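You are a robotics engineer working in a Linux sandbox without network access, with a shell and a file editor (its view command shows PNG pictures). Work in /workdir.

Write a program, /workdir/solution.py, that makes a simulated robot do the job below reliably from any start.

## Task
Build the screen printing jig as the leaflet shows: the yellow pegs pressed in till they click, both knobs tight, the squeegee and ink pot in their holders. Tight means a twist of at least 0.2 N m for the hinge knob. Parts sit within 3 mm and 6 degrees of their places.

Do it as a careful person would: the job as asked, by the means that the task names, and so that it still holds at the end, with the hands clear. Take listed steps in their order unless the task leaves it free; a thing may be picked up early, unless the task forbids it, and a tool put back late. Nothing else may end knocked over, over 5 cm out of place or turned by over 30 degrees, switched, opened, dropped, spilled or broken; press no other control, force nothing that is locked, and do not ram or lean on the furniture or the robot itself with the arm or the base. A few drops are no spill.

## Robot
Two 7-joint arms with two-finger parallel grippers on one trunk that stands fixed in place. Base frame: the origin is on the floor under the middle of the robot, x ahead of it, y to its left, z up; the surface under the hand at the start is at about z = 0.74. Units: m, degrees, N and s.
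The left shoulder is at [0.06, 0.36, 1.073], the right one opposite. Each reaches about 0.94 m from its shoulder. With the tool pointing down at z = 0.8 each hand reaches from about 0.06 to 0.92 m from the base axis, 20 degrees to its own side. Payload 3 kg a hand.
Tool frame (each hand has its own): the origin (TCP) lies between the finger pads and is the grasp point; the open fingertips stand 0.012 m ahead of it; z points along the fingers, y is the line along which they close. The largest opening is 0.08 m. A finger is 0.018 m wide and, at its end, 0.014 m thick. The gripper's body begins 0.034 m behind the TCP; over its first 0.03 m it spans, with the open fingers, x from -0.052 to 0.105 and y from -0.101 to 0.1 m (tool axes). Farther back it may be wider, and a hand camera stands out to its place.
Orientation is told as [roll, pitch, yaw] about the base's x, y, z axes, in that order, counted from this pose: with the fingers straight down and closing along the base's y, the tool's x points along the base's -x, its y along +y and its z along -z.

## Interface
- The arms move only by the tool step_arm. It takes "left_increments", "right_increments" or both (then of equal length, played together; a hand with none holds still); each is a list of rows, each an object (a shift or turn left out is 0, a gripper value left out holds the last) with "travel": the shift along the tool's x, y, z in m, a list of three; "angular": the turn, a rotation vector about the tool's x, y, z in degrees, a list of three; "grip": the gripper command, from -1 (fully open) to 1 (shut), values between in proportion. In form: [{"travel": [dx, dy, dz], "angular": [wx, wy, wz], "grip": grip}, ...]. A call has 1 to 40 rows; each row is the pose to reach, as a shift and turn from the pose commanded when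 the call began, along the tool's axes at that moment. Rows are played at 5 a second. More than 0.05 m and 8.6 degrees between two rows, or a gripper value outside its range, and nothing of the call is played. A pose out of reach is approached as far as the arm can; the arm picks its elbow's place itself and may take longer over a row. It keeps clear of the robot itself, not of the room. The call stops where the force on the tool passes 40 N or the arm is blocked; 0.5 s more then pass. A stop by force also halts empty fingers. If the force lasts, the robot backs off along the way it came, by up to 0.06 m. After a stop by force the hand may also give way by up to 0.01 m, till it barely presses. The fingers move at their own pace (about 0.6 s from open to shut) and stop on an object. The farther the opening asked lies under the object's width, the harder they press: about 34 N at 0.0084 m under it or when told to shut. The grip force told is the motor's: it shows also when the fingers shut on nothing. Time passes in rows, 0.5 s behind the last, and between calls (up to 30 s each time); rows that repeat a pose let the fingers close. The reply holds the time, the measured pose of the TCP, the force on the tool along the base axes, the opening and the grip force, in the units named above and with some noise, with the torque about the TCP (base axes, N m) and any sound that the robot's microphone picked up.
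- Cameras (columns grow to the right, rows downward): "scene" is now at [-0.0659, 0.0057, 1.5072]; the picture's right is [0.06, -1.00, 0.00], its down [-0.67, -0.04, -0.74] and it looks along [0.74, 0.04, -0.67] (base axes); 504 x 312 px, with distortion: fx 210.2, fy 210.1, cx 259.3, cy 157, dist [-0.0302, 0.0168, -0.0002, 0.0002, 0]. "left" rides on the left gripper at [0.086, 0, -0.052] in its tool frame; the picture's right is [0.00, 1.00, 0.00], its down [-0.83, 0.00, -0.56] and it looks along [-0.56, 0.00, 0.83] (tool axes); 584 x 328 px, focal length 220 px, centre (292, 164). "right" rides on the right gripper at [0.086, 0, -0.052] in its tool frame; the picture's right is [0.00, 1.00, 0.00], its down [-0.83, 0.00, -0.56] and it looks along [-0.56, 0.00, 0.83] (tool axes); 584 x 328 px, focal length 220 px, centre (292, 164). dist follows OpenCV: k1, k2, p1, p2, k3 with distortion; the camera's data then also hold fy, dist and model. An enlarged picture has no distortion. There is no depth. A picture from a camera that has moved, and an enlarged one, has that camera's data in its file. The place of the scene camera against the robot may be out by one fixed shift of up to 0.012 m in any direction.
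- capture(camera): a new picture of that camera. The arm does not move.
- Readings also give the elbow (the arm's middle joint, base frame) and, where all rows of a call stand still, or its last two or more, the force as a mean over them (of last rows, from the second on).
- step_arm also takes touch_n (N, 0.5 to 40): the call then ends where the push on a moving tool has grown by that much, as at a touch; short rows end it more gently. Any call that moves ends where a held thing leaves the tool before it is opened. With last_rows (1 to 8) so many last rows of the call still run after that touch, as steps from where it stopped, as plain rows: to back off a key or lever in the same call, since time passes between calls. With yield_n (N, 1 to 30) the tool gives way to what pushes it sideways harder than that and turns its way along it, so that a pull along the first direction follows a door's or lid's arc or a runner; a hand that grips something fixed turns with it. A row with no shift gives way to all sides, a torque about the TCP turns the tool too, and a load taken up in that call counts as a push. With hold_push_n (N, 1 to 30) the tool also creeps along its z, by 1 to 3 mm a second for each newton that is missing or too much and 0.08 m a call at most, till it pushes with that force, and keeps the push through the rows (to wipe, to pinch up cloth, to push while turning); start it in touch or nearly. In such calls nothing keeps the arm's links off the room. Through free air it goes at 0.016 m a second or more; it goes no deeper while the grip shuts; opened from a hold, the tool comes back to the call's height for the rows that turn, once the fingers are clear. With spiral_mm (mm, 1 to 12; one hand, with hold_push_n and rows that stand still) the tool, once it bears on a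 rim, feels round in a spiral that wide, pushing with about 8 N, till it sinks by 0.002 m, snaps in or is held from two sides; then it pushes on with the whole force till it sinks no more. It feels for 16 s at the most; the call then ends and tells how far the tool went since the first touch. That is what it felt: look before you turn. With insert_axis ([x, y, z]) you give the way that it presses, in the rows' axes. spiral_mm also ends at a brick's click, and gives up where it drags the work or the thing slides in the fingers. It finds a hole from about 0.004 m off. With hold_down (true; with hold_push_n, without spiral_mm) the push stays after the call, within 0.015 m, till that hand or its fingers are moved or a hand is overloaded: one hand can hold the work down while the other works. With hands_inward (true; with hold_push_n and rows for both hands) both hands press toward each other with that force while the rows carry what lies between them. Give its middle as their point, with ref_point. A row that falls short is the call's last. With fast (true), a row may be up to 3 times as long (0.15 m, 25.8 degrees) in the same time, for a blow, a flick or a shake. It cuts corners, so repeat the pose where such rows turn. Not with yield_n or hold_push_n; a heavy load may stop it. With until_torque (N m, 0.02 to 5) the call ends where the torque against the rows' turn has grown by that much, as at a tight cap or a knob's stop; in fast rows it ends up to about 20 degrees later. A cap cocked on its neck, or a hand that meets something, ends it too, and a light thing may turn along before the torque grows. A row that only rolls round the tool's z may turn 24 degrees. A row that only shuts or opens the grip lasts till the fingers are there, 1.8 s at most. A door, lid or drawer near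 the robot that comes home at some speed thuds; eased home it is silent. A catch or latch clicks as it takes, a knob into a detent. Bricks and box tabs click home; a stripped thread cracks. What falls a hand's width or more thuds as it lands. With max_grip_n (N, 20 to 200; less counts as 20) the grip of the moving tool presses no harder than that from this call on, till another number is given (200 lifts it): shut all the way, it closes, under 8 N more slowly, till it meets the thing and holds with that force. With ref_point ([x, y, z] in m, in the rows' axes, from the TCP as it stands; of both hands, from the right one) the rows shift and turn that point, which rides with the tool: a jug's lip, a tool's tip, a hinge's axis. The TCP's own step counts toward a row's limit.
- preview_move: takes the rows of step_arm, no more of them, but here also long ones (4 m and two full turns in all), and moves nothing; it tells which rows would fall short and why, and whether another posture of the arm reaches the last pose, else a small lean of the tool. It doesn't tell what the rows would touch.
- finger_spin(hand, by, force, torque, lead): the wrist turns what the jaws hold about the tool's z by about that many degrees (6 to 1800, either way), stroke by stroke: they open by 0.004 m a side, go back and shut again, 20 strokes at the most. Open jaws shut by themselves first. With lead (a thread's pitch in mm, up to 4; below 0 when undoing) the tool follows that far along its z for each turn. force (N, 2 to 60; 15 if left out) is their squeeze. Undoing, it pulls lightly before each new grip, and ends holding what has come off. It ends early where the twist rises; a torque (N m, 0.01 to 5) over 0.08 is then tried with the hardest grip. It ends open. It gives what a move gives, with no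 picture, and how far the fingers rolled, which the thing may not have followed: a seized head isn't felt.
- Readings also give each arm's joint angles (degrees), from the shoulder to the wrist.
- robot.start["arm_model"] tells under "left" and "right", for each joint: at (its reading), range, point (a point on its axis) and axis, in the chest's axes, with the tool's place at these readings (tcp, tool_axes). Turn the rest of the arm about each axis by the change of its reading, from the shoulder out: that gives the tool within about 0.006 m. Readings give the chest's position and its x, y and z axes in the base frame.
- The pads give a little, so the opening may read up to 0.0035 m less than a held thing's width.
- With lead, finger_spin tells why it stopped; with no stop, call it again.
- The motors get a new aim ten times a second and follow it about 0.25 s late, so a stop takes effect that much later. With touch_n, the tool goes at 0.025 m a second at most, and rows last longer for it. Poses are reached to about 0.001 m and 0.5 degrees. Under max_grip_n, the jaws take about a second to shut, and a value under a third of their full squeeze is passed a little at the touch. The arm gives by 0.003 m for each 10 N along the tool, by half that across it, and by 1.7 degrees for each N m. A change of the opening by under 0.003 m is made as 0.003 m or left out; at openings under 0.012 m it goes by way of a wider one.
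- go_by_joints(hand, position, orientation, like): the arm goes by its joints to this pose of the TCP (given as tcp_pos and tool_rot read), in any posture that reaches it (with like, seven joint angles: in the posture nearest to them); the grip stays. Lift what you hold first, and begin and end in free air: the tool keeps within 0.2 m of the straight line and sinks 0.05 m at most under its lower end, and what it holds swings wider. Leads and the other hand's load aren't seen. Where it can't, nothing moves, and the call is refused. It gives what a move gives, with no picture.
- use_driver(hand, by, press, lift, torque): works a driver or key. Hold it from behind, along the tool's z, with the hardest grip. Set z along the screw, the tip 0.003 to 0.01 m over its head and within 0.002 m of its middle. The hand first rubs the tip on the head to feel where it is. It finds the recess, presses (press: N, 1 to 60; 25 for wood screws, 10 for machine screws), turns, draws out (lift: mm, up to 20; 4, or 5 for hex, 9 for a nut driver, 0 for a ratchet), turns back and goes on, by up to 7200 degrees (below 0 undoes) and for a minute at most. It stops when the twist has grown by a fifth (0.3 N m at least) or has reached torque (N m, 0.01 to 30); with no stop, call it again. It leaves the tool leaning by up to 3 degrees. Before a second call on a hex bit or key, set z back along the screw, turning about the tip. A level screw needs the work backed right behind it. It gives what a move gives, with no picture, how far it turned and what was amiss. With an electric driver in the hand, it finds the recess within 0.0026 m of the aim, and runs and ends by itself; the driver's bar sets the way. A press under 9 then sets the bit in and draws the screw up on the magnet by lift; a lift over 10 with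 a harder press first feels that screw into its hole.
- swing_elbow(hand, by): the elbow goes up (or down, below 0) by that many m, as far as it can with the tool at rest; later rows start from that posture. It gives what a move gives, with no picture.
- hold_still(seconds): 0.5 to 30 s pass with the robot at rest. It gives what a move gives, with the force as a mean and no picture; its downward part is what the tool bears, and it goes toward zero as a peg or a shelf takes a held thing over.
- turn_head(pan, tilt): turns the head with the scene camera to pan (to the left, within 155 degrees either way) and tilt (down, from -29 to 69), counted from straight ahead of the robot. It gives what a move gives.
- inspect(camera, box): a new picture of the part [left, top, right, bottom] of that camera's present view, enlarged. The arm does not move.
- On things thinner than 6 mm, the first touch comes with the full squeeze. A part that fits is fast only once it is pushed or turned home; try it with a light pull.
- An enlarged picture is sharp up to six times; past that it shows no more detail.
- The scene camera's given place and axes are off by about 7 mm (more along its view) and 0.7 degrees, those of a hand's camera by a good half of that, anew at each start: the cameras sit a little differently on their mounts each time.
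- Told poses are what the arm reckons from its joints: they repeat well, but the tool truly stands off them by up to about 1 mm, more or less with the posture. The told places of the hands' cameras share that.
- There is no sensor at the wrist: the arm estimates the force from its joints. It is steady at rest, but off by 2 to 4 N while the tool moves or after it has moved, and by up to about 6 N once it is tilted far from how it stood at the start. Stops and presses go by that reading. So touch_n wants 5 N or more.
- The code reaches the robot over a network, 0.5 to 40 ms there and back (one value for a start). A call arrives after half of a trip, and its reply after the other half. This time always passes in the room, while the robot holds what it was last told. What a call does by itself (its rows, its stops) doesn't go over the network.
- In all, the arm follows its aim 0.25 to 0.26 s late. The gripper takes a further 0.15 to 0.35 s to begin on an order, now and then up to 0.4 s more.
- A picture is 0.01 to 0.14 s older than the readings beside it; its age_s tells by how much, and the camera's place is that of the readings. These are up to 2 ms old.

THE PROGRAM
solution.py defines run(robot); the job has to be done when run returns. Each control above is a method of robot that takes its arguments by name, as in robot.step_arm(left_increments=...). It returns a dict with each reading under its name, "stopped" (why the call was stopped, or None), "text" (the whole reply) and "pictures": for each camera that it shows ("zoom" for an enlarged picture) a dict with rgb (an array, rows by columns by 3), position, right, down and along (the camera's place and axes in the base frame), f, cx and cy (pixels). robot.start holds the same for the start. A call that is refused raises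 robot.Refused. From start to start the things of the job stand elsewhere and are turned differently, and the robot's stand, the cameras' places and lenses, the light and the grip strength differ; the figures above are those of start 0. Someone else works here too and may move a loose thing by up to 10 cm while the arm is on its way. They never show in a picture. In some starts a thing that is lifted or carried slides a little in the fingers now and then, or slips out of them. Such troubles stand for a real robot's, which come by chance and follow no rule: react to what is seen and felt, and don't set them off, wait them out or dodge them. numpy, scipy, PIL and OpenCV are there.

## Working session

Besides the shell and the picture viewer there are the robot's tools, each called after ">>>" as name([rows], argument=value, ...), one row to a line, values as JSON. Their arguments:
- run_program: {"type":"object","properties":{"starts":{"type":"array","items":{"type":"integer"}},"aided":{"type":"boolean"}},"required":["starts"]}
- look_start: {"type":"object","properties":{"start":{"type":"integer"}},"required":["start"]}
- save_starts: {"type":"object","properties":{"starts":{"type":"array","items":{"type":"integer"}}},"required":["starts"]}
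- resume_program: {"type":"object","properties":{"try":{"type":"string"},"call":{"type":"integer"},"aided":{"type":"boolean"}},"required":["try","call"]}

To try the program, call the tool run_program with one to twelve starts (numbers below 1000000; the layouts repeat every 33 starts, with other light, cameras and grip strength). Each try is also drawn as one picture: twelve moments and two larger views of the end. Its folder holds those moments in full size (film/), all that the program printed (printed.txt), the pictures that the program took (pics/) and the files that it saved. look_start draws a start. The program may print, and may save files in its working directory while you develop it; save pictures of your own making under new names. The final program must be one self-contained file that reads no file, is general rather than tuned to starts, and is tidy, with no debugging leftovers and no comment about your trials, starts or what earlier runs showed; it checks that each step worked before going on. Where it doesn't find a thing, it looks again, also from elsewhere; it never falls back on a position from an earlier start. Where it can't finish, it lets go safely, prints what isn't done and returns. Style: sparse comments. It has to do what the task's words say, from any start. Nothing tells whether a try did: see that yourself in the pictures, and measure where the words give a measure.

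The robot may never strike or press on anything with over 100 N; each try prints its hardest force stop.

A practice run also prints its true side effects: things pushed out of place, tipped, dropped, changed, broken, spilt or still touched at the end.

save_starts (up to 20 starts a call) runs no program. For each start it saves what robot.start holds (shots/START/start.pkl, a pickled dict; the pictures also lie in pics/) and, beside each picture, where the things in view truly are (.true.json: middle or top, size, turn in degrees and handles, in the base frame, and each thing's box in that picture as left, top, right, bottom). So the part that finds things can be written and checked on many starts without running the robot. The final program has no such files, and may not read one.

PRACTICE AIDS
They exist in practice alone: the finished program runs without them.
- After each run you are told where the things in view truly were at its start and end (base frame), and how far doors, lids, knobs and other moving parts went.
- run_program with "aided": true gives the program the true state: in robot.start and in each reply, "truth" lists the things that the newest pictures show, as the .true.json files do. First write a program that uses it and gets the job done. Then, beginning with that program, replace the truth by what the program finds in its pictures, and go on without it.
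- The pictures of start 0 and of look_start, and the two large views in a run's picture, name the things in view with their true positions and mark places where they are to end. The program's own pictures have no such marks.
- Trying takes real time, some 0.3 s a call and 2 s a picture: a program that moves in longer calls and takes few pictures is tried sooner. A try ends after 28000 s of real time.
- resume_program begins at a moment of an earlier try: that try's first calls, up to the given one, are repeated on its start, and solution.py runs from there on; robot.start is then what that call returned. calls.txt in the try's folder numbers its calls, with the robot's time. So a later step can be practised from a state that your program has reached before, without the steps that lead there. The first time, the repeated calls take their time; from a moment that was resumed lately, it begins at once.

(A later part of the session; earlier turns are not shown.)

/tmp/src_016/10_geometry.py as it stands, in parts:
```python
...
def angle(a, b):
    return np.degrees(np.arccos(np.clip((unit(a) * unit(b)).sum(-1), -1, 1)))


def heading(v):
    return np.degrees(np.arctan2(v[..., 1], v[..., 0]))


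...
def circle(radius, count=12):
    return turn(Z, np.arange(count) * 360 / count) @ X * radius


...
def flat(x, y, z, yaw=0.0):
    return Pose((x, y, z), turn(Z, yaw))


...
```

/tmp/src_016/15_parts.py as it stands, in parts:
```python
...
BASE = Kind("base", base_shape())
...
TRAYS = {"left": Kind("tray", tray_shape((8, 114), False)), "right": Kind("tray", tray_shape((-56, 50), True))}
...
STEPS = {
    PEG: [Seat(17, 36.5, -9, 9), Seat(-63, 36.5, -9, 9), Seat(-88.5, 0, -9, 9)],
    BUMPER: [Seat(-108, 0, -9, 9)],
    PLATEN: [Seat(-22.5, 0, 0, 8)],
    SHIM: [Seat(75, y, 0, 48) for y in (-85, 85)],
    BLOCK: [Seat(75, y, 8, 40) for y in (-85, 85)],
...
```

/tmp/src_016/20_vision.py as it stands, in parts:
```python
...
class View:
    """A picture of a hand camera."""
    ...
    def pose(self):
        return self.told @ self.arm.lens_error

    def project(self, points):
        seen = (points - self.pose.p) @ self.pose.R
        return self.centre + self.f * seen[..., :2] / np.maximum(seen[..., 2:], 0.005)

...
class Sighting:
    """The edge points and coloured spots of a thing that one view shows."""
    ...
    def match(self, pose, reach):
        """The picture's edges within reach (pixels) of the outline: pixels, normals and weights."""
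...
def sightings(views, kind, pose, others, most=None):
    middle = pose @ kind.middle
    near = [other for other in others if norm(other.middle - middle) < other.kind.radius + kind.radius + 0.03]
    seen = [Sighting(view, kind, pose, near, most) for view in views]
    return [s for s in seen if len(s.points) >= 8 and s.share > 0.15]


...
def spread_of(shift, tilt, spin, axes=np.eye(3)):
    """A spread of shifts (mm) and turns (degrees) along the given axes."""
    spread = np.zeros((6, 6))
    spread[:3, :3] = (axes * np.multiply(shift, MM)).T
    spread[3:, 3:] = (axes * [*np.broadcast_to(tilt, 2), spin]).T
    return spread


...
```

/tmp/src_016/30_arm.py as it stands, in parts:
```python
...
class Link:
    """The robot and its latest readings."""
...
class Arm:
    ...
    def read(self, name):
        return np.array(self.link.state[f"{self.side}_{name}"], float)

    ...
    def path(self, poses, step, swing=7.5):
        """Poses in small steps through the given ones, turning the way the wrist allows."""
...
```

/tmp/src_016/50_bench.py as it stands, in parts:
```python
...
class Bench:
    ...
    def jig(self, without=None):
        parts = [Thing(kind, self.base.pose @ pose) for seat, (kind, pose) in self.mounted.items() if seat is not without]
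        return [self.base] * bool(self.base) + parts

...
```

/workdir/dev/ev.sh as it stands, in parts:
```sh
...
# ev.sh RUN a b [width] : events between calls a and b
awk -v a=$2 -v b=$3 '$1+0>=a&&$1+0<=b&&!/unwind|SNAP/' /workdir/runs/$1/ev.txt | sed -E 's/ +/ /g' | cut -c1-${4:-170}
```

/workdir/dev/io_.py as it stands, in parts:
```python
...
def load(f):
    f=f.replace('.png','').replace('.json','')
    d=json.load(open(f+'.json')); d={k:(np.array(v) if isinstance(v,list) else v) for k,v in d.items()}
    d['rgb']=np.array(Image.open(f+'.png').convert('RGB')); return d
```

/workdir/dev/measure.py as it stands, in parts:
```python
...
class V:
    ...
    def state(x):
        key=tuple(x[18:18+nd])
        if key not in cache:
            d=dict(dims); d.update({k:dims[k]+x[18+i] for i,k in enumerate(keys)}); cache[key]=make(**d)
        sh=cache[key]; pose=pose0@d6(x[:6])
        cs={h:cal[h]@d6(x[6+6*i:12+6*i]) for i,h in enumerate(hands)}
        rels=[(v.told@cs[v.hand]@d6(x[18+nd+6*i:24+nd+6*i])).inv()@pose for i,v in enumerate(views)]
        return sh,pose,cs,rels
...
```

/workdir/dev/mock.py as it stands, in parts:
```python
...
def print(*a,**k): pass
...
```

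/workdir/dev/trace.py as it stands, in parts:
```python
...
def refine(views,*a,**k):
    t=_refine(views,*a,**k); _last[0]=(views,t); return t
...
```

```bash
cd /workdir && ls runs/016_start0/pics | grep json | sort -n | tr '\n' ' ' | cut -c1-1500; echo; cat runs/016_start0/pics/607_zoom.json; grep -c inspect runs/016_start0/calls.txt; cat dev/mock.py | head -120
```

```text
000_left.json 000_right.json 000_scene.json 005_scene.json 007_zoom.json 010_zoom.json 012_zoom.json 015_zoom.json 022_zoom.json 025_zoom.json 029_zoom.json 032_zoom.json 054_zoom.json 055_zoom.json 056_zoom.json 057_zoom.json 061_zoom.json 062_zoom.json 063_zoom.json 064_zoom.json 067_zoom.json 068_zoom.json 070_zoom.json 071_zoom.json 077_zoom.json 078_zoom.json 079_zoom.json 080_zoom.json 082_zoom.json 083_zoom.json 084_zoom.json 085_zoom.json 088_zoom.json 089_zoom.json 090_zoom.json 091_zoom.json 096_zoom.json 107_zoom.json 111_zoom.json 113_zoom.json 116_zoom.json 124_zoom.json 125_zoom.json 140_zoom.json 141_zoom.json 146_zoom.json 148_zoom.json 151_zoom.json 160_zoom.json 169_zoom.json 171_zoom.json 175_zoom.json 181_zoom.json 184_zoom.json 188_zoom.json 199_zoom.json 200_zoom.json 215_zoom.json 216_zoom.json 220_zoom.json 222_zoom.json 224_zoom.json 232_zoom.json 239_zoom.json 241_zoom.json 244_zoom.json 251_zoom.json 254_zoom.json 257_zoom.json 268_zoom.json 269_zoom.json 282_zoom.json 283_zoom.json 287_zoom.json 289_zoom.json 291_zoom.json 299_zoom.json 300_zoom.json 315_zoom.json 316_zoom.json 321_zoom.json 323_zoom.json 325_zoom.json 332_zoom.json 333_zoom.json 339_zoom.json 340_zoom.json 344_zoom.json 347_zoom.json 350_zoom.json 359_zoom.json 360_zoom.json 366_zoom.json 367_zoom.json 371_zoom.json 373_zoom.json 375_zoom.json 382_zoom.json 383_zoom.json 390_zoom.json 391_zoom.json 395_zoom.json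 398_zoom.json 401_zoom.json 409_zoom.json 410_zoom.json 417_zoom.json

{"position": [0.5896, 0.0469, 0.858], "right": [1.0, -0.0068, -0.0005], "down": [-0.0053, -0.8229, 0.5682], "along": [-0.0043, -0.5682, -0.8229], "f": 405.1, "cx": 294.9, "cy": 26.0, "age_s": 0.082}301
"""Offline logic test: perfect vision, kinematic robot. usage: mock.py [-v] starts"""
import sys,time,pickle,glob,traceback,resource
for f in sorted(glob.glob('src/*.py')): exec(compile(open(f).read(),f,'exec'))
np.set_printoptions(precision=3,suppress=True,linewidth=200); cv2.setNumThreads(1)
cals=pickle.load(open('dev/cals.pkl','rb')); KINDS={k.name:k for k in PARTS}
VERB='-v' in sys.argv
class Mock:
    class Refused(Exception): pass
    def __init__(s):
        s.start=pickle.load(open('shots/0/start.pkl','rb')); s.t=0; s.obj={'left':0,'right':0}; s.job=None; s.notes=[]; s.n=0; s.skip=None; s.pressing=0
        s.P={k:Pose(s.start[k+'_tcp_pos'],Rotation.from_euler('xyz',s.start[k+'_tool_rot'],degrees=True).as_matrix()@DOWN) for k in s.obj}; s.w={k:0.08 for k in s.obj}
    def reply(s,text=''):
        r={'stopped':None,'text':text,'time_s':s.t}; s.n+=1
        for k in s.obj:
            r[k+'_tcp_pos']=s.P[k].p; r[k+'_tool_rot']=Rotation.from_matrix(s.P[k].R@DOWN).as_euler('xyz',degrees=True); r[k+'_grip_width']=s.w[k]
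            r[k+'_joint angles']=[-heading(s.P[k].p-(0.06,0.36 if k=='left' else -0.36,0)),0,0,0,0,0,0]; r[k+'_ft_force']=[0,0,0]
        return r
    def note(s,x):
        x=f'{x}@'+'<'.join(f.name for f in traceback.extract_stack()[::-1] if 'src/[56]'[:4] in f.filename and f.filename[4] in '56' and f.name not in('persist','step','build','mount_one','<lambda>'))[:40]
        if x not in s.notes: s.notes.append(x)
    def step_arm(s,**a):
        for k in s.obj:
            rows=a.get(k+'_increments')
            if not rows: continue
            assert 1<=len(rows)<=40; P0=last=s.P[k]; arm=s.job.arms[k=='left']
            for row in rows:
                P=P0@Pose(row.get('travel',[0,0,0]),from_rotvec(row.get('angular',[0,0,0]))); d=last.inv()@P
                if norm(d.p)>0.05 or norm(rotvec(d.R))>8.6: raise s.Refused(f'row too long {norm(d.p)} {norm(rotvec(d.R))}')
                if 'grip' in row:
                    assert -1<=row['grip']<=1,row; o=(1-row['grip'])*0.04
                    if o>s.obj[k]+0.002: s.obj[k]=0
                    s.w[k]=max(o,s.obj[k])
                last=P; s.t+=0.2
                if arm.stretch(P)>0.7135: s.note(f'{k[0]} stretch')
                if abs(arm.twist(P))>163: s.note(f'{k[0]} twist')
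                if not('touch_n' in a) and norm(d.p)>1e-4 and not s.skip and not s.pressing:
                    pts=P@np.vstack([BODY_POINTS[::2],finger_points(round(s.w[k],3),0)[::2]]); own=len(pts)
                    if arm.load: pts=np.vstack([pts,P@arm.load.pose@arm.load.kind.skin])
                    for t in s.job.things()+s.job.furniture:
                        if t.corners[:,2].max()>pts[:,2].min():
                            h=t.kind.shape.holds(t.pose.inv()@pts,-0.0022)
                            if h.any() and not(t.kind is BASE and s.obj[k]==0.0075): s.note(f'{k[0]} {"hand" if h[:own].any() else "load"} hits {t.kind.name}')
                    o='left' if k=='right' else 'right'
                    if BODY.shape.holds(s.P[o].inv()@pts[:own],0.003).any(): s.note('hands touch')
            s.P[k]=last
        s.t+=0.5
        return s.reply('heard: snap' if a.get('hold_push_n',0)>20 else '')
    def go_by_joints(s,hand,position,orientation,like): s.P[hand]=Pose(position,DOWN); return s.reply()
    def preview_move(s,**a): return {'text':''}
    def finger_spin(s,**a): s.t+=150; return s.reply('torque asked')
def refine(views,kind,pose,*a,**k): return Thing(kind,pose,1.0,10)
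Arm.press=lambda s,f,*a:f>20
Arm.look=lambda s,*a,**k:None
_sj=Arm.set_jaws
def _set(s,o):
    if o==0 and sys._getframe(1).f_code.co_name=='draw_base_near': s.link.robot.obj[s.side]=0.0075
    _sj(s,o)
Arm.set_jaws=_set
class M(Job):
    line=''
    def grip(s,arm,kind,pose,grasp,width): s.link.robot.obj[arm.side]=width-0.001; super().grip(arm,kind,pose,grasp,width)
    def look_in_hand(s,*a,**k): pass
    def follow_base(s,*a,**k): pass
    def review(s,*a,**k): pass
    def sits(s,*a,**k): return True
    def at_rest(s,views,t): return t
    def search(s,*a,**k): raise RuntimeError('search')
    def find_base(s,swing):
        s.base=Thing(BASE,Pose(*s.c['base']))
    def stock_up(s,arm,swing=0):
        c=s.c; s.trays={k:Thing(TRAYS[k],Pose(*c[k+'t'])) for k in TRAYS}
        s.furniture=[Thing(BIN,Pose(*c['bin'])),Thing(BEHIND_TRAYS,flat(s.trays['left'].pose.p[0]+0.16,s.base.pose.p[1],0.74))]
        s.loose=[Thing(KINDS[n],Pose(p,R)) for n,p,R,q in s.found]
    def pick(s,t,p):
        s.line+=f' {t.kind.name[:4]}:{p.arm.side[0].upper()}{ {"seat":"","hand over":"H","set down":"D"}[p.route]}'+f'{p.cost:.0f}'*bool(p.cost>2.5)+f'w{p.width*1000:.0f}'*bool(p.cost>2.5); super().pick(t,p)
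    def make_room(s,t,seat): s.line+=f' {t.kind.name[:4]}:ROOM'; super().make_room(t,seat)
    def push(s,*a): s.line+='(push)'; s.link.robot.skip=1; super().push(*a); s.link.robot.skip=0
    def lay(s,arm,tool): arm.feel(tool); s.let_go(arm)
    def check(s): pass
    def roll(s,*a): s.line+='(roll)'; super().roll(*a)
    def recover(s): s.line+=' !'+str(sys.exc_info()[1])*(str(sys.exc_info()[1]) not in s.line[-60:]); super().recover()
    def draw_base_near(s,o):
        x=s.base.pose.p[0]; super().draw_base_near(o); s.line+=f' pull{1000*(x-s.base.pose.p[0]):.0f}'
def find(views,kind,count,level,allowed,others,hints=()): return [Thing(kind,hints[0])]
import builtins
print_=print
def print(*a,**k): pass
if __name__=='__main__':
  for st in [int(a) for a in sys.argv[1:] if a!='-v']:
    r=Mock(); j=M(r); r.job=j; j.c=cals[st]; j.found=pickle.load(open(f'dev/found{st}.pkl','rb')); t0=time.time()
    try: j.build()
    except Exception as e: j.line+=' FAILED '+(str(e) if isinstance(e,Setback) and not VERB else traceback.format_exc()[-900:])
    print_(st,f'{r.t:.0f}s/{r.n}/cpu{time.time()-t0:.0f}/{resource.getrusage(0).ru_maxrss//1024}MB',j.line,r.notes or '',flush=True)
```

```bash
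cd /workdir && cat src/40_plan.py; cat src/17_hand.py
```

```text
# ---------------------------------------------------------------- planning

class Relief:
    """The height of everything on the table, a cell to the millimetre."""

    CORNER, CELLS = np.array([0.3, -0.85]), np.array([950, 1700])

    def __init__(self, things, table, mishaps):
        self.mishaps = mishaps  # tool poses at which a pinch has failed
        hulls = [thing.pose @ hull for thing in things for hull in thing.kind.shape.hulls()]
        self.maps = {0: np.full(self.CELLS, table, np.float32)}
        for hull in sorted(hulls, key=lambda points: points[:, 2].max()):
            outline = cv2.convexHull(np.int32(np.round((hull[:, :2] - self.CORNER) / MM)[:, ::-1]))
            cv2.fillConvexPoly(self.maps[0], outline, hull[:, 2].max())

    def height(self, points, margin=0):
        """The height of the highest thing within a margin (mm) of each point."""
        if margin not in self.maps:
            self.maps[margin] = cv2.dilate(self.maps[0], cv2.getStructuringElement(cv2.MORPH_ELLIPSE, (2 * margin + 1,) * 2))
        i, j = (np.clip(np.int32((points[..., k] - self.CORNER[k]) / MM + 0.5), 0, self.CELLS[k] - 1) for k in (0, 1))
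        return self.maps[margin][i, j]

    def clearance(self, poses, points, margin):
        """For each pose, how far the points that ride with it stay above everything."""
        chunks = (poses[i:i + 200] @ points for i in range(0, len(poses), 200))
        return np.concatenate([np.zeros(0), *((at[..., 2] - self.height(at, margin)).min(1) for at in chunks)])

    def headroom(self, tools, width, gap, least=-np.inf):
        """How much lower than each pose the hand could stand, with the fingers a gap off a width."""
        room, tight = np.full(len(tools), np.inf), finger_points(width, gap)
        for points, margin, spare in ((tight[:60], 2, 0), (BODY_POINTS, 6, 2.5 * MM), (tight, 2, 0)):
            fit = room > least
            room[fit] = np.minimum(room[fit], self.clearance(tools[fit], points, margin) - spare)
        return room

    def crowding(self, tools, width, gaps, drop=0.0):
        """The cost of the hand's standing at each pose, or up to a drop above it; infinite if it can't."""
        room = self.headroom(tools, width, gaps[0], -drop)
        cost = np.where(room > -drop, 0.4 * ramp(room, 3 * MM, 0) ** 2 + 0.3 * np.maximum(-room, 0) / MM + 0.5 * len(gaps), np.inf)
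        tools, fit = tools.moved(np.outer(np.maximum(-room, 0), Z)), np.flatnonzero(room > -drop)
        for gap in gaps:
            fit = fit[self.clearance(tools[fit], finger_points(width, min(gap + 2 * MM, (WIDE_OPEN - width) / 2)), 3) > -0.1 * MM]
            cost[fit] -= 0.5
        for failed in self.mishaps:
            cost += 1.5 * ramp(norm(tools.p - failed.p), 0.012, 0.002) * (np.abs(tools.R[:, :, 1] @ failed.R[:, 1]) > 0.95)
        return cost

    def opening(self, tool, width):
        """The widest useful opening for a pinch."""
        free = (gap for gap in (8 * MM, 6 * MM, 4.5 * MM)
                if self.clearance(stack([tool]), finger_points(width, gap), 3)[0] > -0.7 * MM)
        return min(width + 2 * next(free, 3 * MM), WIDE_OPEN)


class Lazy:
    """Costs that begin as lower bounds and are worked out exactly when they matter."""

    def __init__(self, bounds):
        self.cost = np.array(bounds, float)
        self.known = np.isinf(self.cost)

    def work_out(self, index):
        index = index[~self.known[index]]
        if len(index):
            self.cost[index], self.known[index] = self.exact(index), True


def ranked(*terms, limit=np.inf):
    """Indices and their summed costs, the cheapest first."""
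    spent = np.zeros(len(terms[0].cost))
    while True:
        total = spent + sum(term.cost for term in terms)
        order = np.argsort(total)[:100]
        order = order[total[order] < limit]
        if not len(order):
            return
        if all(term.known[order[0]] for term in terms):
            spent[order[0]] = np.inf
            yield order[0], total[order[0]]
            continue
        for term in terms:
            term.work_out(order)
            order = order[np.isfinite(term.cost[order])]


def cheapest(*terms, limit=np.inf):
    return next(ranked(*terms, limit=limit), (None, np.inf))


class Grasps(Lazy):
    """The tool poses, in a kind's frame, that pinch it; they cost the more, the worse they hold."""

    def __init__(self, kind):
        found = [entry for pinch in kind.pinches for entry in self.of_pinch(kind, *pinch)]
        p, R, self.widths, cost = (np.concatenate(column) for column in zip(*found))
        self.kind, self.poses = kind, Pose(p, R)
        super().__init__(cost)

    @staticmethod
    def of_pinch(kind, axis, middle, width, extra):
        width, shape, plane = width * MM, kind.shape, 1 - axis
        low, high = (corner * plane + middle * MM * axis for corner in (kind.corners.min(0), kind.corners.max(0)))
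        patch = lattice(low + 0.3 * MM * plane, high - 0.3 * MM * plane, max(kind.radius / 30, MM))
        for face in (axis, -axis):
            patch = patch[shape.holds(patch + (width / 2 - 0.4 * MM) * face, 0) & ~shape.holds(patch + (width / 2 + MM) * face, 0)]
        centre, half = (patch.max(0) + patch.min(0)) / 2, (np.ptp(patch, axis=0) / 2 + 7 * MM) * plane
        pitch = np.maximum(half / 9, 1.7 * MM)
        pads = centre + grid(*[d * np.arange(-(h // d), h // d + 1) for h, d in zip(half, pitch)])
        weight = np.array([-60, 0, 7]) * MM if kind is SCREEN else kind.core.mean(0)
        for roll in np.arange(0, 360, 7.5):
            z = turn(axis, roll) @ np.roll(axis, 1)
            x = np.cross(axis, z)
            dx, dz = ((patch @ v)[None] - (pads @ v)[:, None] for v in (x, z))
            covered = (np.abs(dx) < PAD_HALF) & (np.abs(dz) < PAD_HALF)
            share = covered / np.maximum(covered.sum(1, keepdims=True), 1)
            mx, mz = (share * dx).sum(1), (share * dz).sum(1)
            spread = np.sqrt((share * ((dx - mx[:, None]) ** 2 + (dz - mz[:, None]) ** 2)).sum(1))
            lever = pads + np.outer(mx, x) + np.outer(mz, z) - weight
            cost = (extra + 1.2 * ramp(spread / MM, 5, 1.5) ** 2 + 1.5 * ramp(np.abs(mz) / MM, 2, 8) ** 2
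                    + 1.5 * ramp(np.abs(mx) / MM, 0, 9) ** 2 + (norm(lever * plane) / 0.03) ** 2 + (lever @ axis / 0.12) ** 2)
            good = (spread > 1.5 * MM) & (np.maximum(np.abs(mx), np.abs(mz)) < 7 * MM) & (cost < 5)
            for flip in (1, -1):
                yield (pads[good] - PAD_MIDDLE * z, np.tile(np.c_[flip * x, flip * axis, z], (good.sum(), 1, 1)),
                       np.full(good.sum(), width), cost[good])

    def each_width(self, index, cost_of):
        cost = np.zeros(len(index))
        for width in np.unique(self.widths[index]):
            cost[self.widths[index] == width] = cost_of(self.widths[index] == width, width)
        return cost

    def exact(self, index):
        def cost_of(chosen, width):
            tools, shape = self.poses[index[chosen]], self.kind.shape
            touch = shape.holds(tools @ finger_points(width + 5 * MM, 0), 1.6 * MM).any(1)
            return np.where(touch | shape.holds(tools @ BODY_POINTS, 5 * MM).any(1), np.inf, 0)

        return self.cost[index] + self.each_width(index, cost_of)


grasps_of = lru_cache(maxsize=2)(Grasps)


class Access(Lazy):
    """What each grasp costs an arm at the best of several like poses of a part."""

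    def __init__(self, arm, grasps, places, relief, gaps, drop=0.0):
        self.grasps, self.places, self.relief, self.gaps, self.drop = grasps, places, relief, gaps, drop
        self.efforts = np.full((len(grasps.cost), len(places)), np.inf, np.float32)
        for k in range(len(places)):
            steep = np.flatnonzero(grasps.poses.R[:, :, 2] @ places.R[k, 2] < -0.65)
            tools = places[k] @ grasps.poses[steep]
            skew = np.abs(tools.R[:, 2, 1])
            self.efforts[steep, k] = np.where(skew < 0.5, arm.effort(tools) + 4 * skew ** 2, np.inf)
        super().__init__(self.efforts.min(1))

    def exact(self, index):
        rows, columns = np.nonzero(np.isfinite(self.efforts[index]))
        tools = self.places[columns] @ self.grasps.poses[index[rows]]
        self.efforts[index[rows], columns] += self.grasps.each_width(
            index[rows], lambda chosen, width: self.relief.crowding(tools[chosen], width, self.gaps, self.drop))
        return self.efforts[index].min(1)

    def place(self, index):
        return self.places[self.efforts[index].argmin()]


def hands_clash(others, width, own_width):
    """Which hands, at poses given in one hand's frame, come too near to that hand."""
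    clash = np.zeros(len(others), bool)
    own, points = fingers(own_width, 3 * MM).shape, finger_points(width, 4 * MM)
    for shape, margin, cloud in ((own, 2.5, points[:60]), (own, 2.5, points), (BODY.shape, 4, points),
                                 (own, 6, BODY_POINTS), (BODY.shape, 8, BODY_POINTS)):
        clash[~clash] = shape.holds(others[~clash] @ cloud, margin * MM).any(1)
    return clash


class Beside(Lazy):
    """What each grasp costs while another hand, at a pose in the part's frame, has the part."""

    def __init__(self, grasps, tool, own_width):
        self.grasps, self.back, self.own_width = grasps, tool.inv(), own_width
        between = angle(grasps.poses.R[:, :, 2], tool.R[:, 2])
        super().__init__(np.where(between > 85, 2 * ramp(between, 100, 180), np.inf))

    def exact(self, index):
        others = self.back @ self.grasps.poses[index]
        return self.cost[index] + self.grasps.each_width(
            index, lambda chosen, width: np.where(hands_clash(others[chosen], width, self.own_width), np.inf, 0))


GAPS_TO_TAKE, GAPS_TO_LEAVE = (3 * MM, 5 * MM), (2.5 * MM,)
HANDOVER_COST, DETOUR_COST = 1.5, 3.0


class Plan:
    """How an arm takes a part, and whether it then seats it, hands it over or sets it down elsewhere."""

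    def __init__(self, cost=np.inf, route=None, arm=None, access=None, index=None):
        self.cost, self.route, self.arm = cost, route, arm
        if np.isfinite(cost):
            self.place, self.grasp, self.width = access.place(index), access.grasps.poses[index], access.grasps.widths[index]


def like_poses(thing):
    """The poses that a thing can't be told from; a round one's begin with its y level."""
    pose = thing.pose
    if thing.kind.period == 0 and abs(pose.R[2, 2]) < 0.9:
        pose = pose @ flat(0, 0, 0, heading(pose.R[2]))
        return pose @ spins([0, 180])
    return pose @ thing.kind.likenesses


def plan_for(thing, arms, relief, placings=None, detour=True):
    """The cheapest way to get a thing to where the placings (an Access for each arm) lead, or else out of the way."""
    grasps, plans = grasps_of(thing.kind), [Plan()]
    takings = {arm: Access(arm, grasps, like_poses(thing), relief, GAPS_TO_TAKE) for arm in arms}

    def bar():
        return min(plan.cost for plan in plans)

    def offer(route, extra, arm, *terms):
        index, cost = cheapest(grasps, takings[arm], *terms, limit=bar() - extra)
        plans.append(Plan(cost + extra, route, arm, takings[arm], index))

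    last = 0
    if placings:
        for arm in arms:
            offer("seat", 0, arm, placings[arm])
        for arm, taker in zip(arms, arms[::-1]):
            first = cheapest(grasps, takings[arm])[1] + HANDOVER_COST
            for index, cost in islice(ranked(grasps, placings[taker], limit=bar() - first), 40):
                offer("hand over", cost + HANDOVER_COST, arm, Beside(grasps, grasps.poses[index], grasps.widths[index]))
        last = min(9, *(cheapest(grasps, placing)[1] for placing in placings.values())) + 3 * (thing.pose.R[2, 2] < 0.5)
    for arm in arms if detour else ():
        offer("set down", DETOUR_COST + last, arm)
    return min(plans, key=lambda plan: plan.cost)


def prospect(thing, arms, relief, placings):
    """How good a place is for a part: best if it can be taken straight on from there, worst if not at all."""
    plan = plan_for(thing, arms, relief, placings, False)
    if plan.route:
        return plan.cost
    around = thing.middle + np.vstack([circle(thing.kind.radius + gap, 24) for gap in (0.005, 0.015, 0.025)])
    hemmed = (relief.height(around) > thing.corners[:, 2].min() + 3 * MM).mean()
    return min(8 + plan_for(thing, arms, relief).cost, 30) + 10 * hemmed


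# ---------------------------------------------------------------- the hand (tool frame, mm)

WIDE_OPEN = 0.08
FINGER_LENGTH = 12 * MM
PAD_MIDDLE, PAD_HALF = 3.3 * MM, 8.5 * MM


@lru_cache(maxsize=64)
def fingers(width, gap=0.0):
    """The room that the fingers sweep between a width and a gap more on each side."""
    shape = Shape(99)
    for side in (-1, 1):
        for inner, outer, zs in ((0, 14.5, (-5.5, 12)), (2, 20, (-14, -5.5)), (2, 26, (-35, -14))):
            shape.box((-9, 9), side * (width / MM / 2 + np.array([inner, outer + gap / MM])), zs, weight=0)
    return Kind("fingers", shape)


def body_shape():
    shape = Shape(99).box((-20, 20), (-101, 101), (-48, -34.5)).box((-30, 30), (-101, 101), (-100, -48))
    shape.box((-52, -30), (-16, 16), (-82, -45)).box((30, 74), (-25, 25), (-90, -58))
    for xs, z in (((74, 97), -49), ((97, 106), -54), ((106, 115), -64)):
        shape.box(xs, (-25, 25), (-90, z))
    return shape


BODY = Kind("hand", body_shape())
BODY_POINTS = BODY.shape.skin(10 * MM)
BODY_POINTS = np.vstack([BODY_POINTS[BODY_POINTS[:, 2] > -0.085], *(circle(0.05) - z * Z for z in (0.12, 0.16, 0.2, 0.24))])


@lru_cache(maxsize=64)
def finger_points(width, gap):
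    """Points on the fingers, those of the tips first."""
    points = fingers(width, gap).shape.skin(4.6 * MM)
    points = points[points[:, 2] > -0.024]
    return points[np.argsort(-points[:, 2])]
```

```bash
cd /workdir && cat > dev/rp.py <<'EOF'
"""Offline access to a finished run: job snapshots and the views it took."""
import sys,time,pickle,glob,json,re,os
from PIL import Image
for f in sorted(glob.glob('src/*.py')): exec(compile(open(f).read(),f,'exec'))
np.set_printoptions(precision=2,suppress=True,linewidth=200); cv2.setNumThreads(1)
_ALL={k:v for k,v in globals().items() if isinstance(v,Kind)}; _ALL.update({'T'+k:v for k,v in TRAYS.items()})
_ALL.update({f'S{k.name}{i}':s for k,ss in STEPS.items() for i,s in enumerate(ss)})
def _rich(o,link):
    if o[0]=='@': return link if o[1]=='LINK' else _ALL[o[1]]
    if o[0]=='#':
        x=object.__new__(globals()[o[1]]); x.__dict__.update({k:_rich(v,link) for k,v in o[2].items()}); return x
    if o[0]=='D': return {_rich(k,link):_rich(v,link) for k,v in o[1]}
    if o[0]=='L': return {'list':list,'tuple':tuple,'set':set}[o[1]](_rich(v,link) for v in o[2])
    return o[1]
class R0:
    start={}
def job(run,n):
    ns=sorted(int(x[:-4]) for x in os.listdir(f'runs/{run}/st')); n=max(x for x in ns if x<=n)
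    j=object.__new__(Job); link=Link(R0); d,state=pickle.load(open(f'runs/{run}/st/{n}.pkl','rb')); link.state=state
    j.__dict__.update(_rich(d,link)); return j
def _index(run):
    pics=sorted(glob.glob(f'runs/{run}/pics/*_zoom.json'),key=lambda f:int(os.path.basename(f).split('_')[0])); out={}; st={}; k=0
    for l in open(f'runs/{run}/log.txt'):
        m=re.match(r'  \[(\d+)\] inspect (\w+)',l)
        if m: out[int(m[1])]=(pics[k],m[2],st.get(m[2][0])); k+=1; continue
        m=re.match(r'  \[(\d+)\] t\S+ ([lr]) .*?\[([^\]]*)\] \[([^\]]*)\] F .* w(\S+)',l)
        if m: st[m[2]]=(np.array(m[3].split(),float)/1000,np.array(m[4].split(),float),float(m[5])/1000)
    return out
def view(run,j,*calls):
    idx=_index(run); tiles=[]
    for c in calls:
        f,side,(p,rot,w)=idx[c]; d=json.load(open(f)); d['rgb']=np.array(Image.open(f[:-4]+'png').convert('RGB')); tiles.append(d)
    j.link.state.update({side+'_tcp_pos':p,side+'_tool_rot':rot,side+'_grip_width':w})
    return View([tiles] if len(tiles)==1 else [tiles[:2],tiles[2:]],j.arms[side=='left'])
def draw(v,things,s=1.0,others=()):
    im=cv2.resize(v.rgb,None,fx=s,fy=s,interpolation=cv2.INTER_CUBIC)
    for t in things:
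        S=Sighting(v,t.kind,t.pose,others)
        for q in v.project(t.pose@S.points): cv2.circle(im,(int((q[0]+.5)*s*16-8),int((q[1]+.5)*s*16-8)),14,(255,0,255),-1,cv2.LINE_AA,4)
        for q in v.project(t.pose@S.spots): cv2.circle(im,(int((q[0]+.5)*s*16-8),int((q[1]+.5)*s*16-8)),24,(255,255,0),-1,cv2.LINE_AA,4)
    return im
def sheet(ims,nc,out='/tmp/m.jpg'):
    h=max(i.shape[0] for i in ims); w=max(i.shape[1] for i in ims)
    M=np.zeros((h*-(-len(ims)//nc),w*nc,3),np.uint8)
    for k,i in enumerate(ims): M[k//nc*h:k//nc*h+i.shape[0],k%nc*w:k%nc*w+i.shape[1]]=i
    Image.fromarray(M).save(out)
def D(x): return f'{x.kind.name}{x.middle*1000} y{heading(x.pose.R[:,0]):.1f} t{angle(x.pose.R[:,2],Z):.1f} s{x.score:.2f} ev{x.evidence:.1f}'
EOF
cat > /tmp/a.py <<'EOF'
exec(open('dev/rp.py').read())
run='016_start0'; j=job(run,600)
print([ (k,os.path.basename(v[0])) for k,v in _index(run).items() if 598<k<702])
ims=[]
for calls,truth in (((609,),(0.674,0.050)),((618,),(0.680,0.050)),((627,),(0.725,0.049))):
    v=view(run,j,*calls); others=j.jig()[1:]
    j.base.pose=flat(*truth,j.base.pose.p[2],-0.6); others=j.jig()[1:]
    t=refine([v],BASE,j.base.pose,spread_of((3,3,.1),.02,2),others); print(D(t),[s.share for s in sightings([v],BASE,t.pose,others)])
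    ims.append(draw(v,[t],1,others))
v=view(run,j,630,631,632,633) if 630 in _index(run) else None
sheet(ims,2)
EOF
python3 /tmp/a.py
```

```text
Traceback (most recent call last):
  File "/tmp/a.py", line 3, in <module>
    print([ (k,os.path.basename(v[0])) for k,v in _index(run).items() if 598<k<702])
                                                  ~~~~~~^^^^^
  File "<string>", line 27, in _index
ValueError: could not convert string to float: 'rist'
```

```bash
cd /workdir && sed -i 's|F .\* w(\\S+)|F .*? w([\\d.]+) g|' dev/rp.py && python3 /tmp/a.py
```

```text
[(599, '656_zoom.json'), (600, '657_zoom.json'), (609, '666_zoom.json'), (618, '675_zoom.json'), (627, '685_zoom.json'), (630, '688_zoom.json'), (631, '689_zoom.json'), (632, '690_zoom.json'), (633, '691_zoom.json'), (636, '694_zoom.json'), (637, '695_zoom.json'), (638, '696_zoom.json'), (639, '697_zoom.json'), (643, '701_zoom.json'), (645, '703_zoom.json'), (649, '707_zoom.json'), (657, '715_zoom.json'), (658, '716_zoom.json'), (665, '724_zoom.json'), (666, '725_zoom.json'), (672, '731_zoom.json'), (673, '732_zoom.json'), (676, '735_zoom.json'), (679, '738_zoom.json'), (685, '744_zoom.json'), (686, '745_zoom.json'), (692, '751_zoom.json'), (698, '757_zoom.json'), (701, '760_zoom.json')]
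base[674.58  50.37 772.96] y-1.1 t0.0 s0.74 ev32.7 [np.float64(0.3532883642495785)]
base[679.52  50.38 772.96] y-0.9 t0.0 s0.73 ev31.8 [np.float64(0.35635872318865064)]
base[725.1   49.44 772.96] y-0.6 t0.0 s0.73 ev32.8 [np.float64(0.36188870151770663)]
```

```bash
cd /workdir && for s in 0 1 4 5 6 7 12; do echo -n "$s: "; grep "= follow_base base" runs/016_start$s/ev.txt | sed -E 's/^([0-9]+) .* s([0-9.]+).*/\1:\2/' | sed 's/:0\./:/' | tr '\n' ' '; echo; done
```

```text
0: 77:90 86:91 101:81 116:82 168:77 183:84 232:79 245:88 261:82 277:85 293:70 299:85 318:89 325:92 340:77 347:86 366:89 373:89 388:73 395:80 420:81 438:86 444:87 460:67 466:67 485:78 491:82 494:73 502:81 517:51 523:78 525:65 533:81 594:75 600:75 609:16 618:17 627:12 639:21 
1: 75:85 83:91 99:87 114:85 145:71 158:79 206:75 261:82 281:77 297:76 316:83 347:80 385:83 392:85 411:86 418:88 436:89 443:88 459:80 466:82 491:71 509:80 515:87 533:77 557:85 563:86 582:51 588:82 591:80 599:89 615:68 621:67 623:64 631:82 686:82 698:82 718:65 724:51 747:51 762:17 777:45 787:22 814:71 830:46 836:16 846:68 
4: 70:79 78:91 94:90 110:83 139:60 153:64 201:74 216:80 232:78 250:85 252:83 260:90 274:62 280:67 300:72 307:67 323:85 330:83 349:67 368:66 384:89 391:83 435:76 452:79 468:85 474:76 492:76 498:85 500:52 508:64 522:72 528:83 530:61 538:65 556:60 562:58 612:74 618:74 633:58 648:47 658:21 
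5: 75:76 83:89 99:86 113:84 162:76 176:85 234:82 251:82 298:81 320:81 336:64 342:78 361:80 382:90 397:78 404:83 423:84 430:82 445:76 452:79 477:75 495:82 508:84 524:55 530:54 549:84 555:86 558:74 566:83 581:10 587:73 589:49 597:69 644:92 650:87 658:13 673:54 683:21 718:46 753:47 788:46 823:46 858:46 885:25 901:45 907:10 913:80 923:75 
6: 71:87 79:92 95:83 110:81 141:81 155:94 205:97 219:82 235:89 255:94 270:57 276:92 295:77 302:72 318:80 325:83 344:84 351:87 366:75 373:79 393:66 399:62 417:81 423:82 438:69 444:69 463:83 469:82 472:83 480:76 495:81 501:76 505:74 513:71 551:73 558:73 574:61 581:76 596:66 606:76 
7: 70:72 78:87 90:87 107:88 148:75 163:71 215:83 228:86 281:73 295:79 311:73 327:81 329:80 337:89 363:90 379:90 395:90 411:89 481:77 500:92 507:96 522:79 529:79 548:86 555:85 571:82 578:77 621:83 627:85 643:58 649:63 668:68 674:68 676:64 684:78 698:68 705:69 707:47 715:86 733:51 739:56 753:82 760:82 768:67 783:58 798:55 808:22 843:48 881:48 918:49 956:49 993:50 1031:50 1068:49 1106:48 
12: 77:85 86:90 117:84 131:79 163:72 178:75 247:79 260:75 275:73 292:84 308:68 314:73 333:88 340:94 356:81 363:82 379:88 394:74 401:72 420:83 427:90 447:88 483:78 501:83 507:84 526:89 554:62 560:65 585:74 588:64 596:78 611:11 617:70 619:64 627:72 668:81 675:81 703:48 715:63 
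```

```bash
cd /workdir && grep -n "passed its limit\|blocked" runs/016_start*/log.txt | cut -c1-330; echo; grep "  *! " runs/016_start1/ev.txt | cut -c1-200; echo; grep "  *! " runs/016_start7/ev.txt | cut -c1-200;  echo; grep "  *! " runs/016_start{4,5,12}/ev.txt | cut -c1-200
```

```text
runs/016_start1/log.txt:296:  [219] t393(1.7) l step_a1  [580.4 -49.8 767.5] [  0.1   1.3 -44.5] F [-0.5  1.4  2.3] T [-0.21  0.11  0.03] w13.9 g26 q57,48,-21,97,24,41,-20 stops so far: 1, the hardest at 58 N | stopped in row 1: the force on the tool passed its limit at 58 N (the readings are from after the stop)~meas
runs/016_start1/log.txt:304:  [227] t399(1.9) l step_a1  [581.3 -52.4 767.8] [  0.1   0.1 -44.5] F [-0.4  0.9  1.4] T [-0.14  0.01 -0.03] w13.9 g26 q57,48,-20,97,24,39,-20 stops so far: 2, the hardest at 58 N | stopped in row 1: the force on the tool passed its limit at 40 N (the readings are from after the stop)~meas
runs/016_start1/log.txt:311:  [234] t404(1.7) l step_a1  [581.4 -51.9 767.8] [  0.   -0.2 -44.4] F [-0.1  0.1  1.9] T [-0.21  0.01 -0.05] w13.9 g26 q57,48,-20,98,24,38,-20 stops so far: 3, the hardest at 58 N | stopped in row 1: the force on the tool passed its limit at 40 N (the readings are from after the stop)~meas

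529 t898 ! pick the keeper slipped out keeper[652.3 -478.9 751.4] y7.8 t0.1 s0.98 e[0.3 -1.9 0.4]
754 t1608  ! follow_base the base is not where it was base[662.6 -58.8 773.4] y0.5 t0.0 s0.11 e[-8.4 -7.8 0.4]
769 t1642  ! follow_base the base is not where it was base[725.0 -50.0 773.4] y1.5 t0.0 s0.23 e[0.0 -0.1 0.4]
803 t1692  ! follow_base the base is not where it was base[730.6 -53.7 773.4] y-0.8 t0.0 s0.08 e[5.6 -3.7 0.4]

86 t186 ! pick the peg is not where it was peg[812.3 -521.6 755.8] y-115.8 t90.0 s0.00
103 t221 ! line_up the peg slipped out peg[832.5 -473.3 756.2] y-121.7 t70.3 s0.52
775 t1628  ! follow_base the base is not where it was base[677.6 -159.5 773.6] y0.1 t0.0 s0.11 e[-7.4 -6.5 0.6]
790 t1663  ! follow_base the base is not where it was base[776.1 -150.3 773.7] y1.5 t0.0 s0.23 e[0.1 0.7 0.7]
824 t1714  ! follow_base the base is not where it was base[779.9 -153.8 773.6] y-1.1 t0.0 s0.16 e[3.9 -2.8 0.6]
835 t1733  ! follow_base the base is not where it was base[776.0 -150.5 773.5] y1.5 t0.0 s0.25 e[0.0 0.5 0.5]
862 t1787  ! follow_base the base is not where it was base[776.5 -155.7 773.6] y0.8 t0.0 s0.12 e[0.5 -4.7 0.6]
873 t1806  ! follow_base the base is not where it was base[776.1 -150.5 773.6] y1.5 t0.0 s0.26 e[0.1 0.5 0.6]
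899 t1859  ! follow_base the base is not where it was base[776.8 -156.0 773.6] y0.9 t0.0 s0.11 e[0.8 -5.0 0.6]
910 t1878  ! follow_base the base is not where it was base[776.2 -150.4 773.6] y1.5 t0.0 s0.26 e[0.2 0.5 0.6]
937 t1932  ! follow_base the base is not where it was base[776.1 -155.7 773.6] y1.2 t0.0 s0.12 e[0.1 -4.7 0.6]
948 t1951  ! follow_base the base is not where it was base[776.1 -150.5 773.6] y1.5 t0.0 s0.26 e[0.1 0.5 0.6]
974 t2003  ! follow_base the base is not where it was base[776.8 -156.3 773.7] y0.7 t0.0 s0.10 e[0.8 -5.3 0.7]
985 t2022  ! follow_base the base is not where it was base[776.4 -150.3 773.7] y1.5 t0.0 s0.26 e[0.4 0.7 0.7]
1012 t2078  ! follow_base the base is not where it was base[778.0 -153.3 773.5] y0.0 t0.0 s0.15 e[2.0 -2.3 0.5]
1023 t2097  ! follow_base the base is not where it was base[776.3 -150.2 773.5] y1.5 t0.0 s0.26 e[0.3 0.8 0.5]
1049 t2150  ! follow_base the base is not where it was base[777.3 -154.9 773.7] y0.8 t0.0 s0.12 e[1.3 -3.9 0.7]
1060 t2169  ! follow_base the base is not where it was base[776.0 -150.4 773.6] y1.5 t0.0 s0.26 e[0.0 0.6 0.6]
1087 t2223  ! follow_base the base is not where it was base[776.9 -153.9 773.6] y0.8 t0.0 s0.10 e[0.9 -2.9 0.6]
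1098 t2242  ! follow_base the base is not where it was base[776.5 -150.3 773.7] y1.5 t0.0 s0.26 e[0.5 0.6 0.7]

runs/016_start4/ev.txt:625 t1427  ! follow_base the base is not where it was base[683.2 -154.1 773.3] y0.4 t0.0 s0.23 e[0.2 -0.1 0.3]
runs/016_start4/ev.txt:640 t1464  ! follow_base the base is not where it was base[773.8 -151.7 773.2] y2.1 t0.0 s0.22 e[-0.2 -0.7 0.2]
runs/016_start5/ev.txt:665 t1526  ! follow_base the base is not where it was base[724.1 -49.9 773.3] y0.1 t0.0 s0.21 e[0.1 0.1 0.3]
runs/016_start5/ev.txt:699 t1577  ! follow_base the base is not where it was base[724.7 -55.5 773.4] y-0.3 t0.0 s0.14 e[0.7 -5.5 0.4]
runs/016_start5/ev.txt:710 t1595  ! follow_base the base is not where it was base[724.1 -50.3 773.3] y0.2 t0.0 s0.24 e[0.1 -0.3 0.3]
runs/016_start5/ev.txt:734 t1640  ! follow_base the base is not where it was base[723.9 -50.0 773.2] y0.1 t0.0 s0.18 e[-0.1 0.0 0.2]
runs/016_start5/ev.txt:745 t1658  ! follow_base the base is not where it was base[723.8 -50.1 773.4] y0.2 t0.0 s0.25 e[-0.2 -0.1 0.4]
runs/016_start5/ev.txt:769 t1702  ! follow_base the base is not where it was base[725.0 -56.3 773.4] y-0.8 t0.0 s0.14 e[1.0 -6.3 0.4]
runs/016_start5/ev.txt:780 t1720  ! follow_base the base is not where it was base[724.1 -50.2 773.3] y0.2 t0.0 s0.24 e[0.1 -0.1 0.3]
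runs/016_start5/ev.txt:804 t1764  ! follow_base the base is not where it was base[724.9 -56.5 773.2] y-0.8 t0.0 s0.10 e[0.9 -6.5 0.2]
runs/016_start5/ev.txt:815 t1782  ! follow_base the base is not where it was base[724.0 -50.3 773.4] y0.2 t0.0 s0.25 e[0.0 -0.3 0.4]
runs/016_start5/ev.txt:839 t1825  ! follow_base the base is not where it was base[723.3 -50.8 773.3] y0.5 t0.0 s0.15 e[-0.7 -0.8 0.3]
runs/016_start5/ev.txt:850 t1842  ! follow_base the base is not where it was base[723.9 -50.2 773.3] y0.2 t0.0 s0.24 e[-0.1 -0.2 0.3]
runs/016_start5/ev.txt:874 t1889  ! follow_base the base is not where it was base[722.2 -52.0 773.3] y1.6 t0.0 s0.13 e[-1.8 -2.0 0.3]
runs/016_start12/ev.txt:374 t662 ! pick the block is not where it was block[628.8 405.4 759.7] y-2.4 t0.1 s0.02
runs/016_start12/ev.txt:444 t781 ! line_up the screen slipped out screen[821.1 377.0 756.4] y72.4 t0.1 s0.81 e[9.1 -13.0 0.4]
runs/016_start12/ev.txt:520 t891 ! pick the keeper slipped out keeper[624.3 -110.2 751.5] y131.4 t0.6 s0.94 e[1.3 1.8 0.5]
runs/016_start12/ev.txt:686 t1511  ! follow_base the base is not where it was base[716.6 52.9 773.5] y-5.7 t0.0 s0.15 e[-1.4 4.9 0.5]
```

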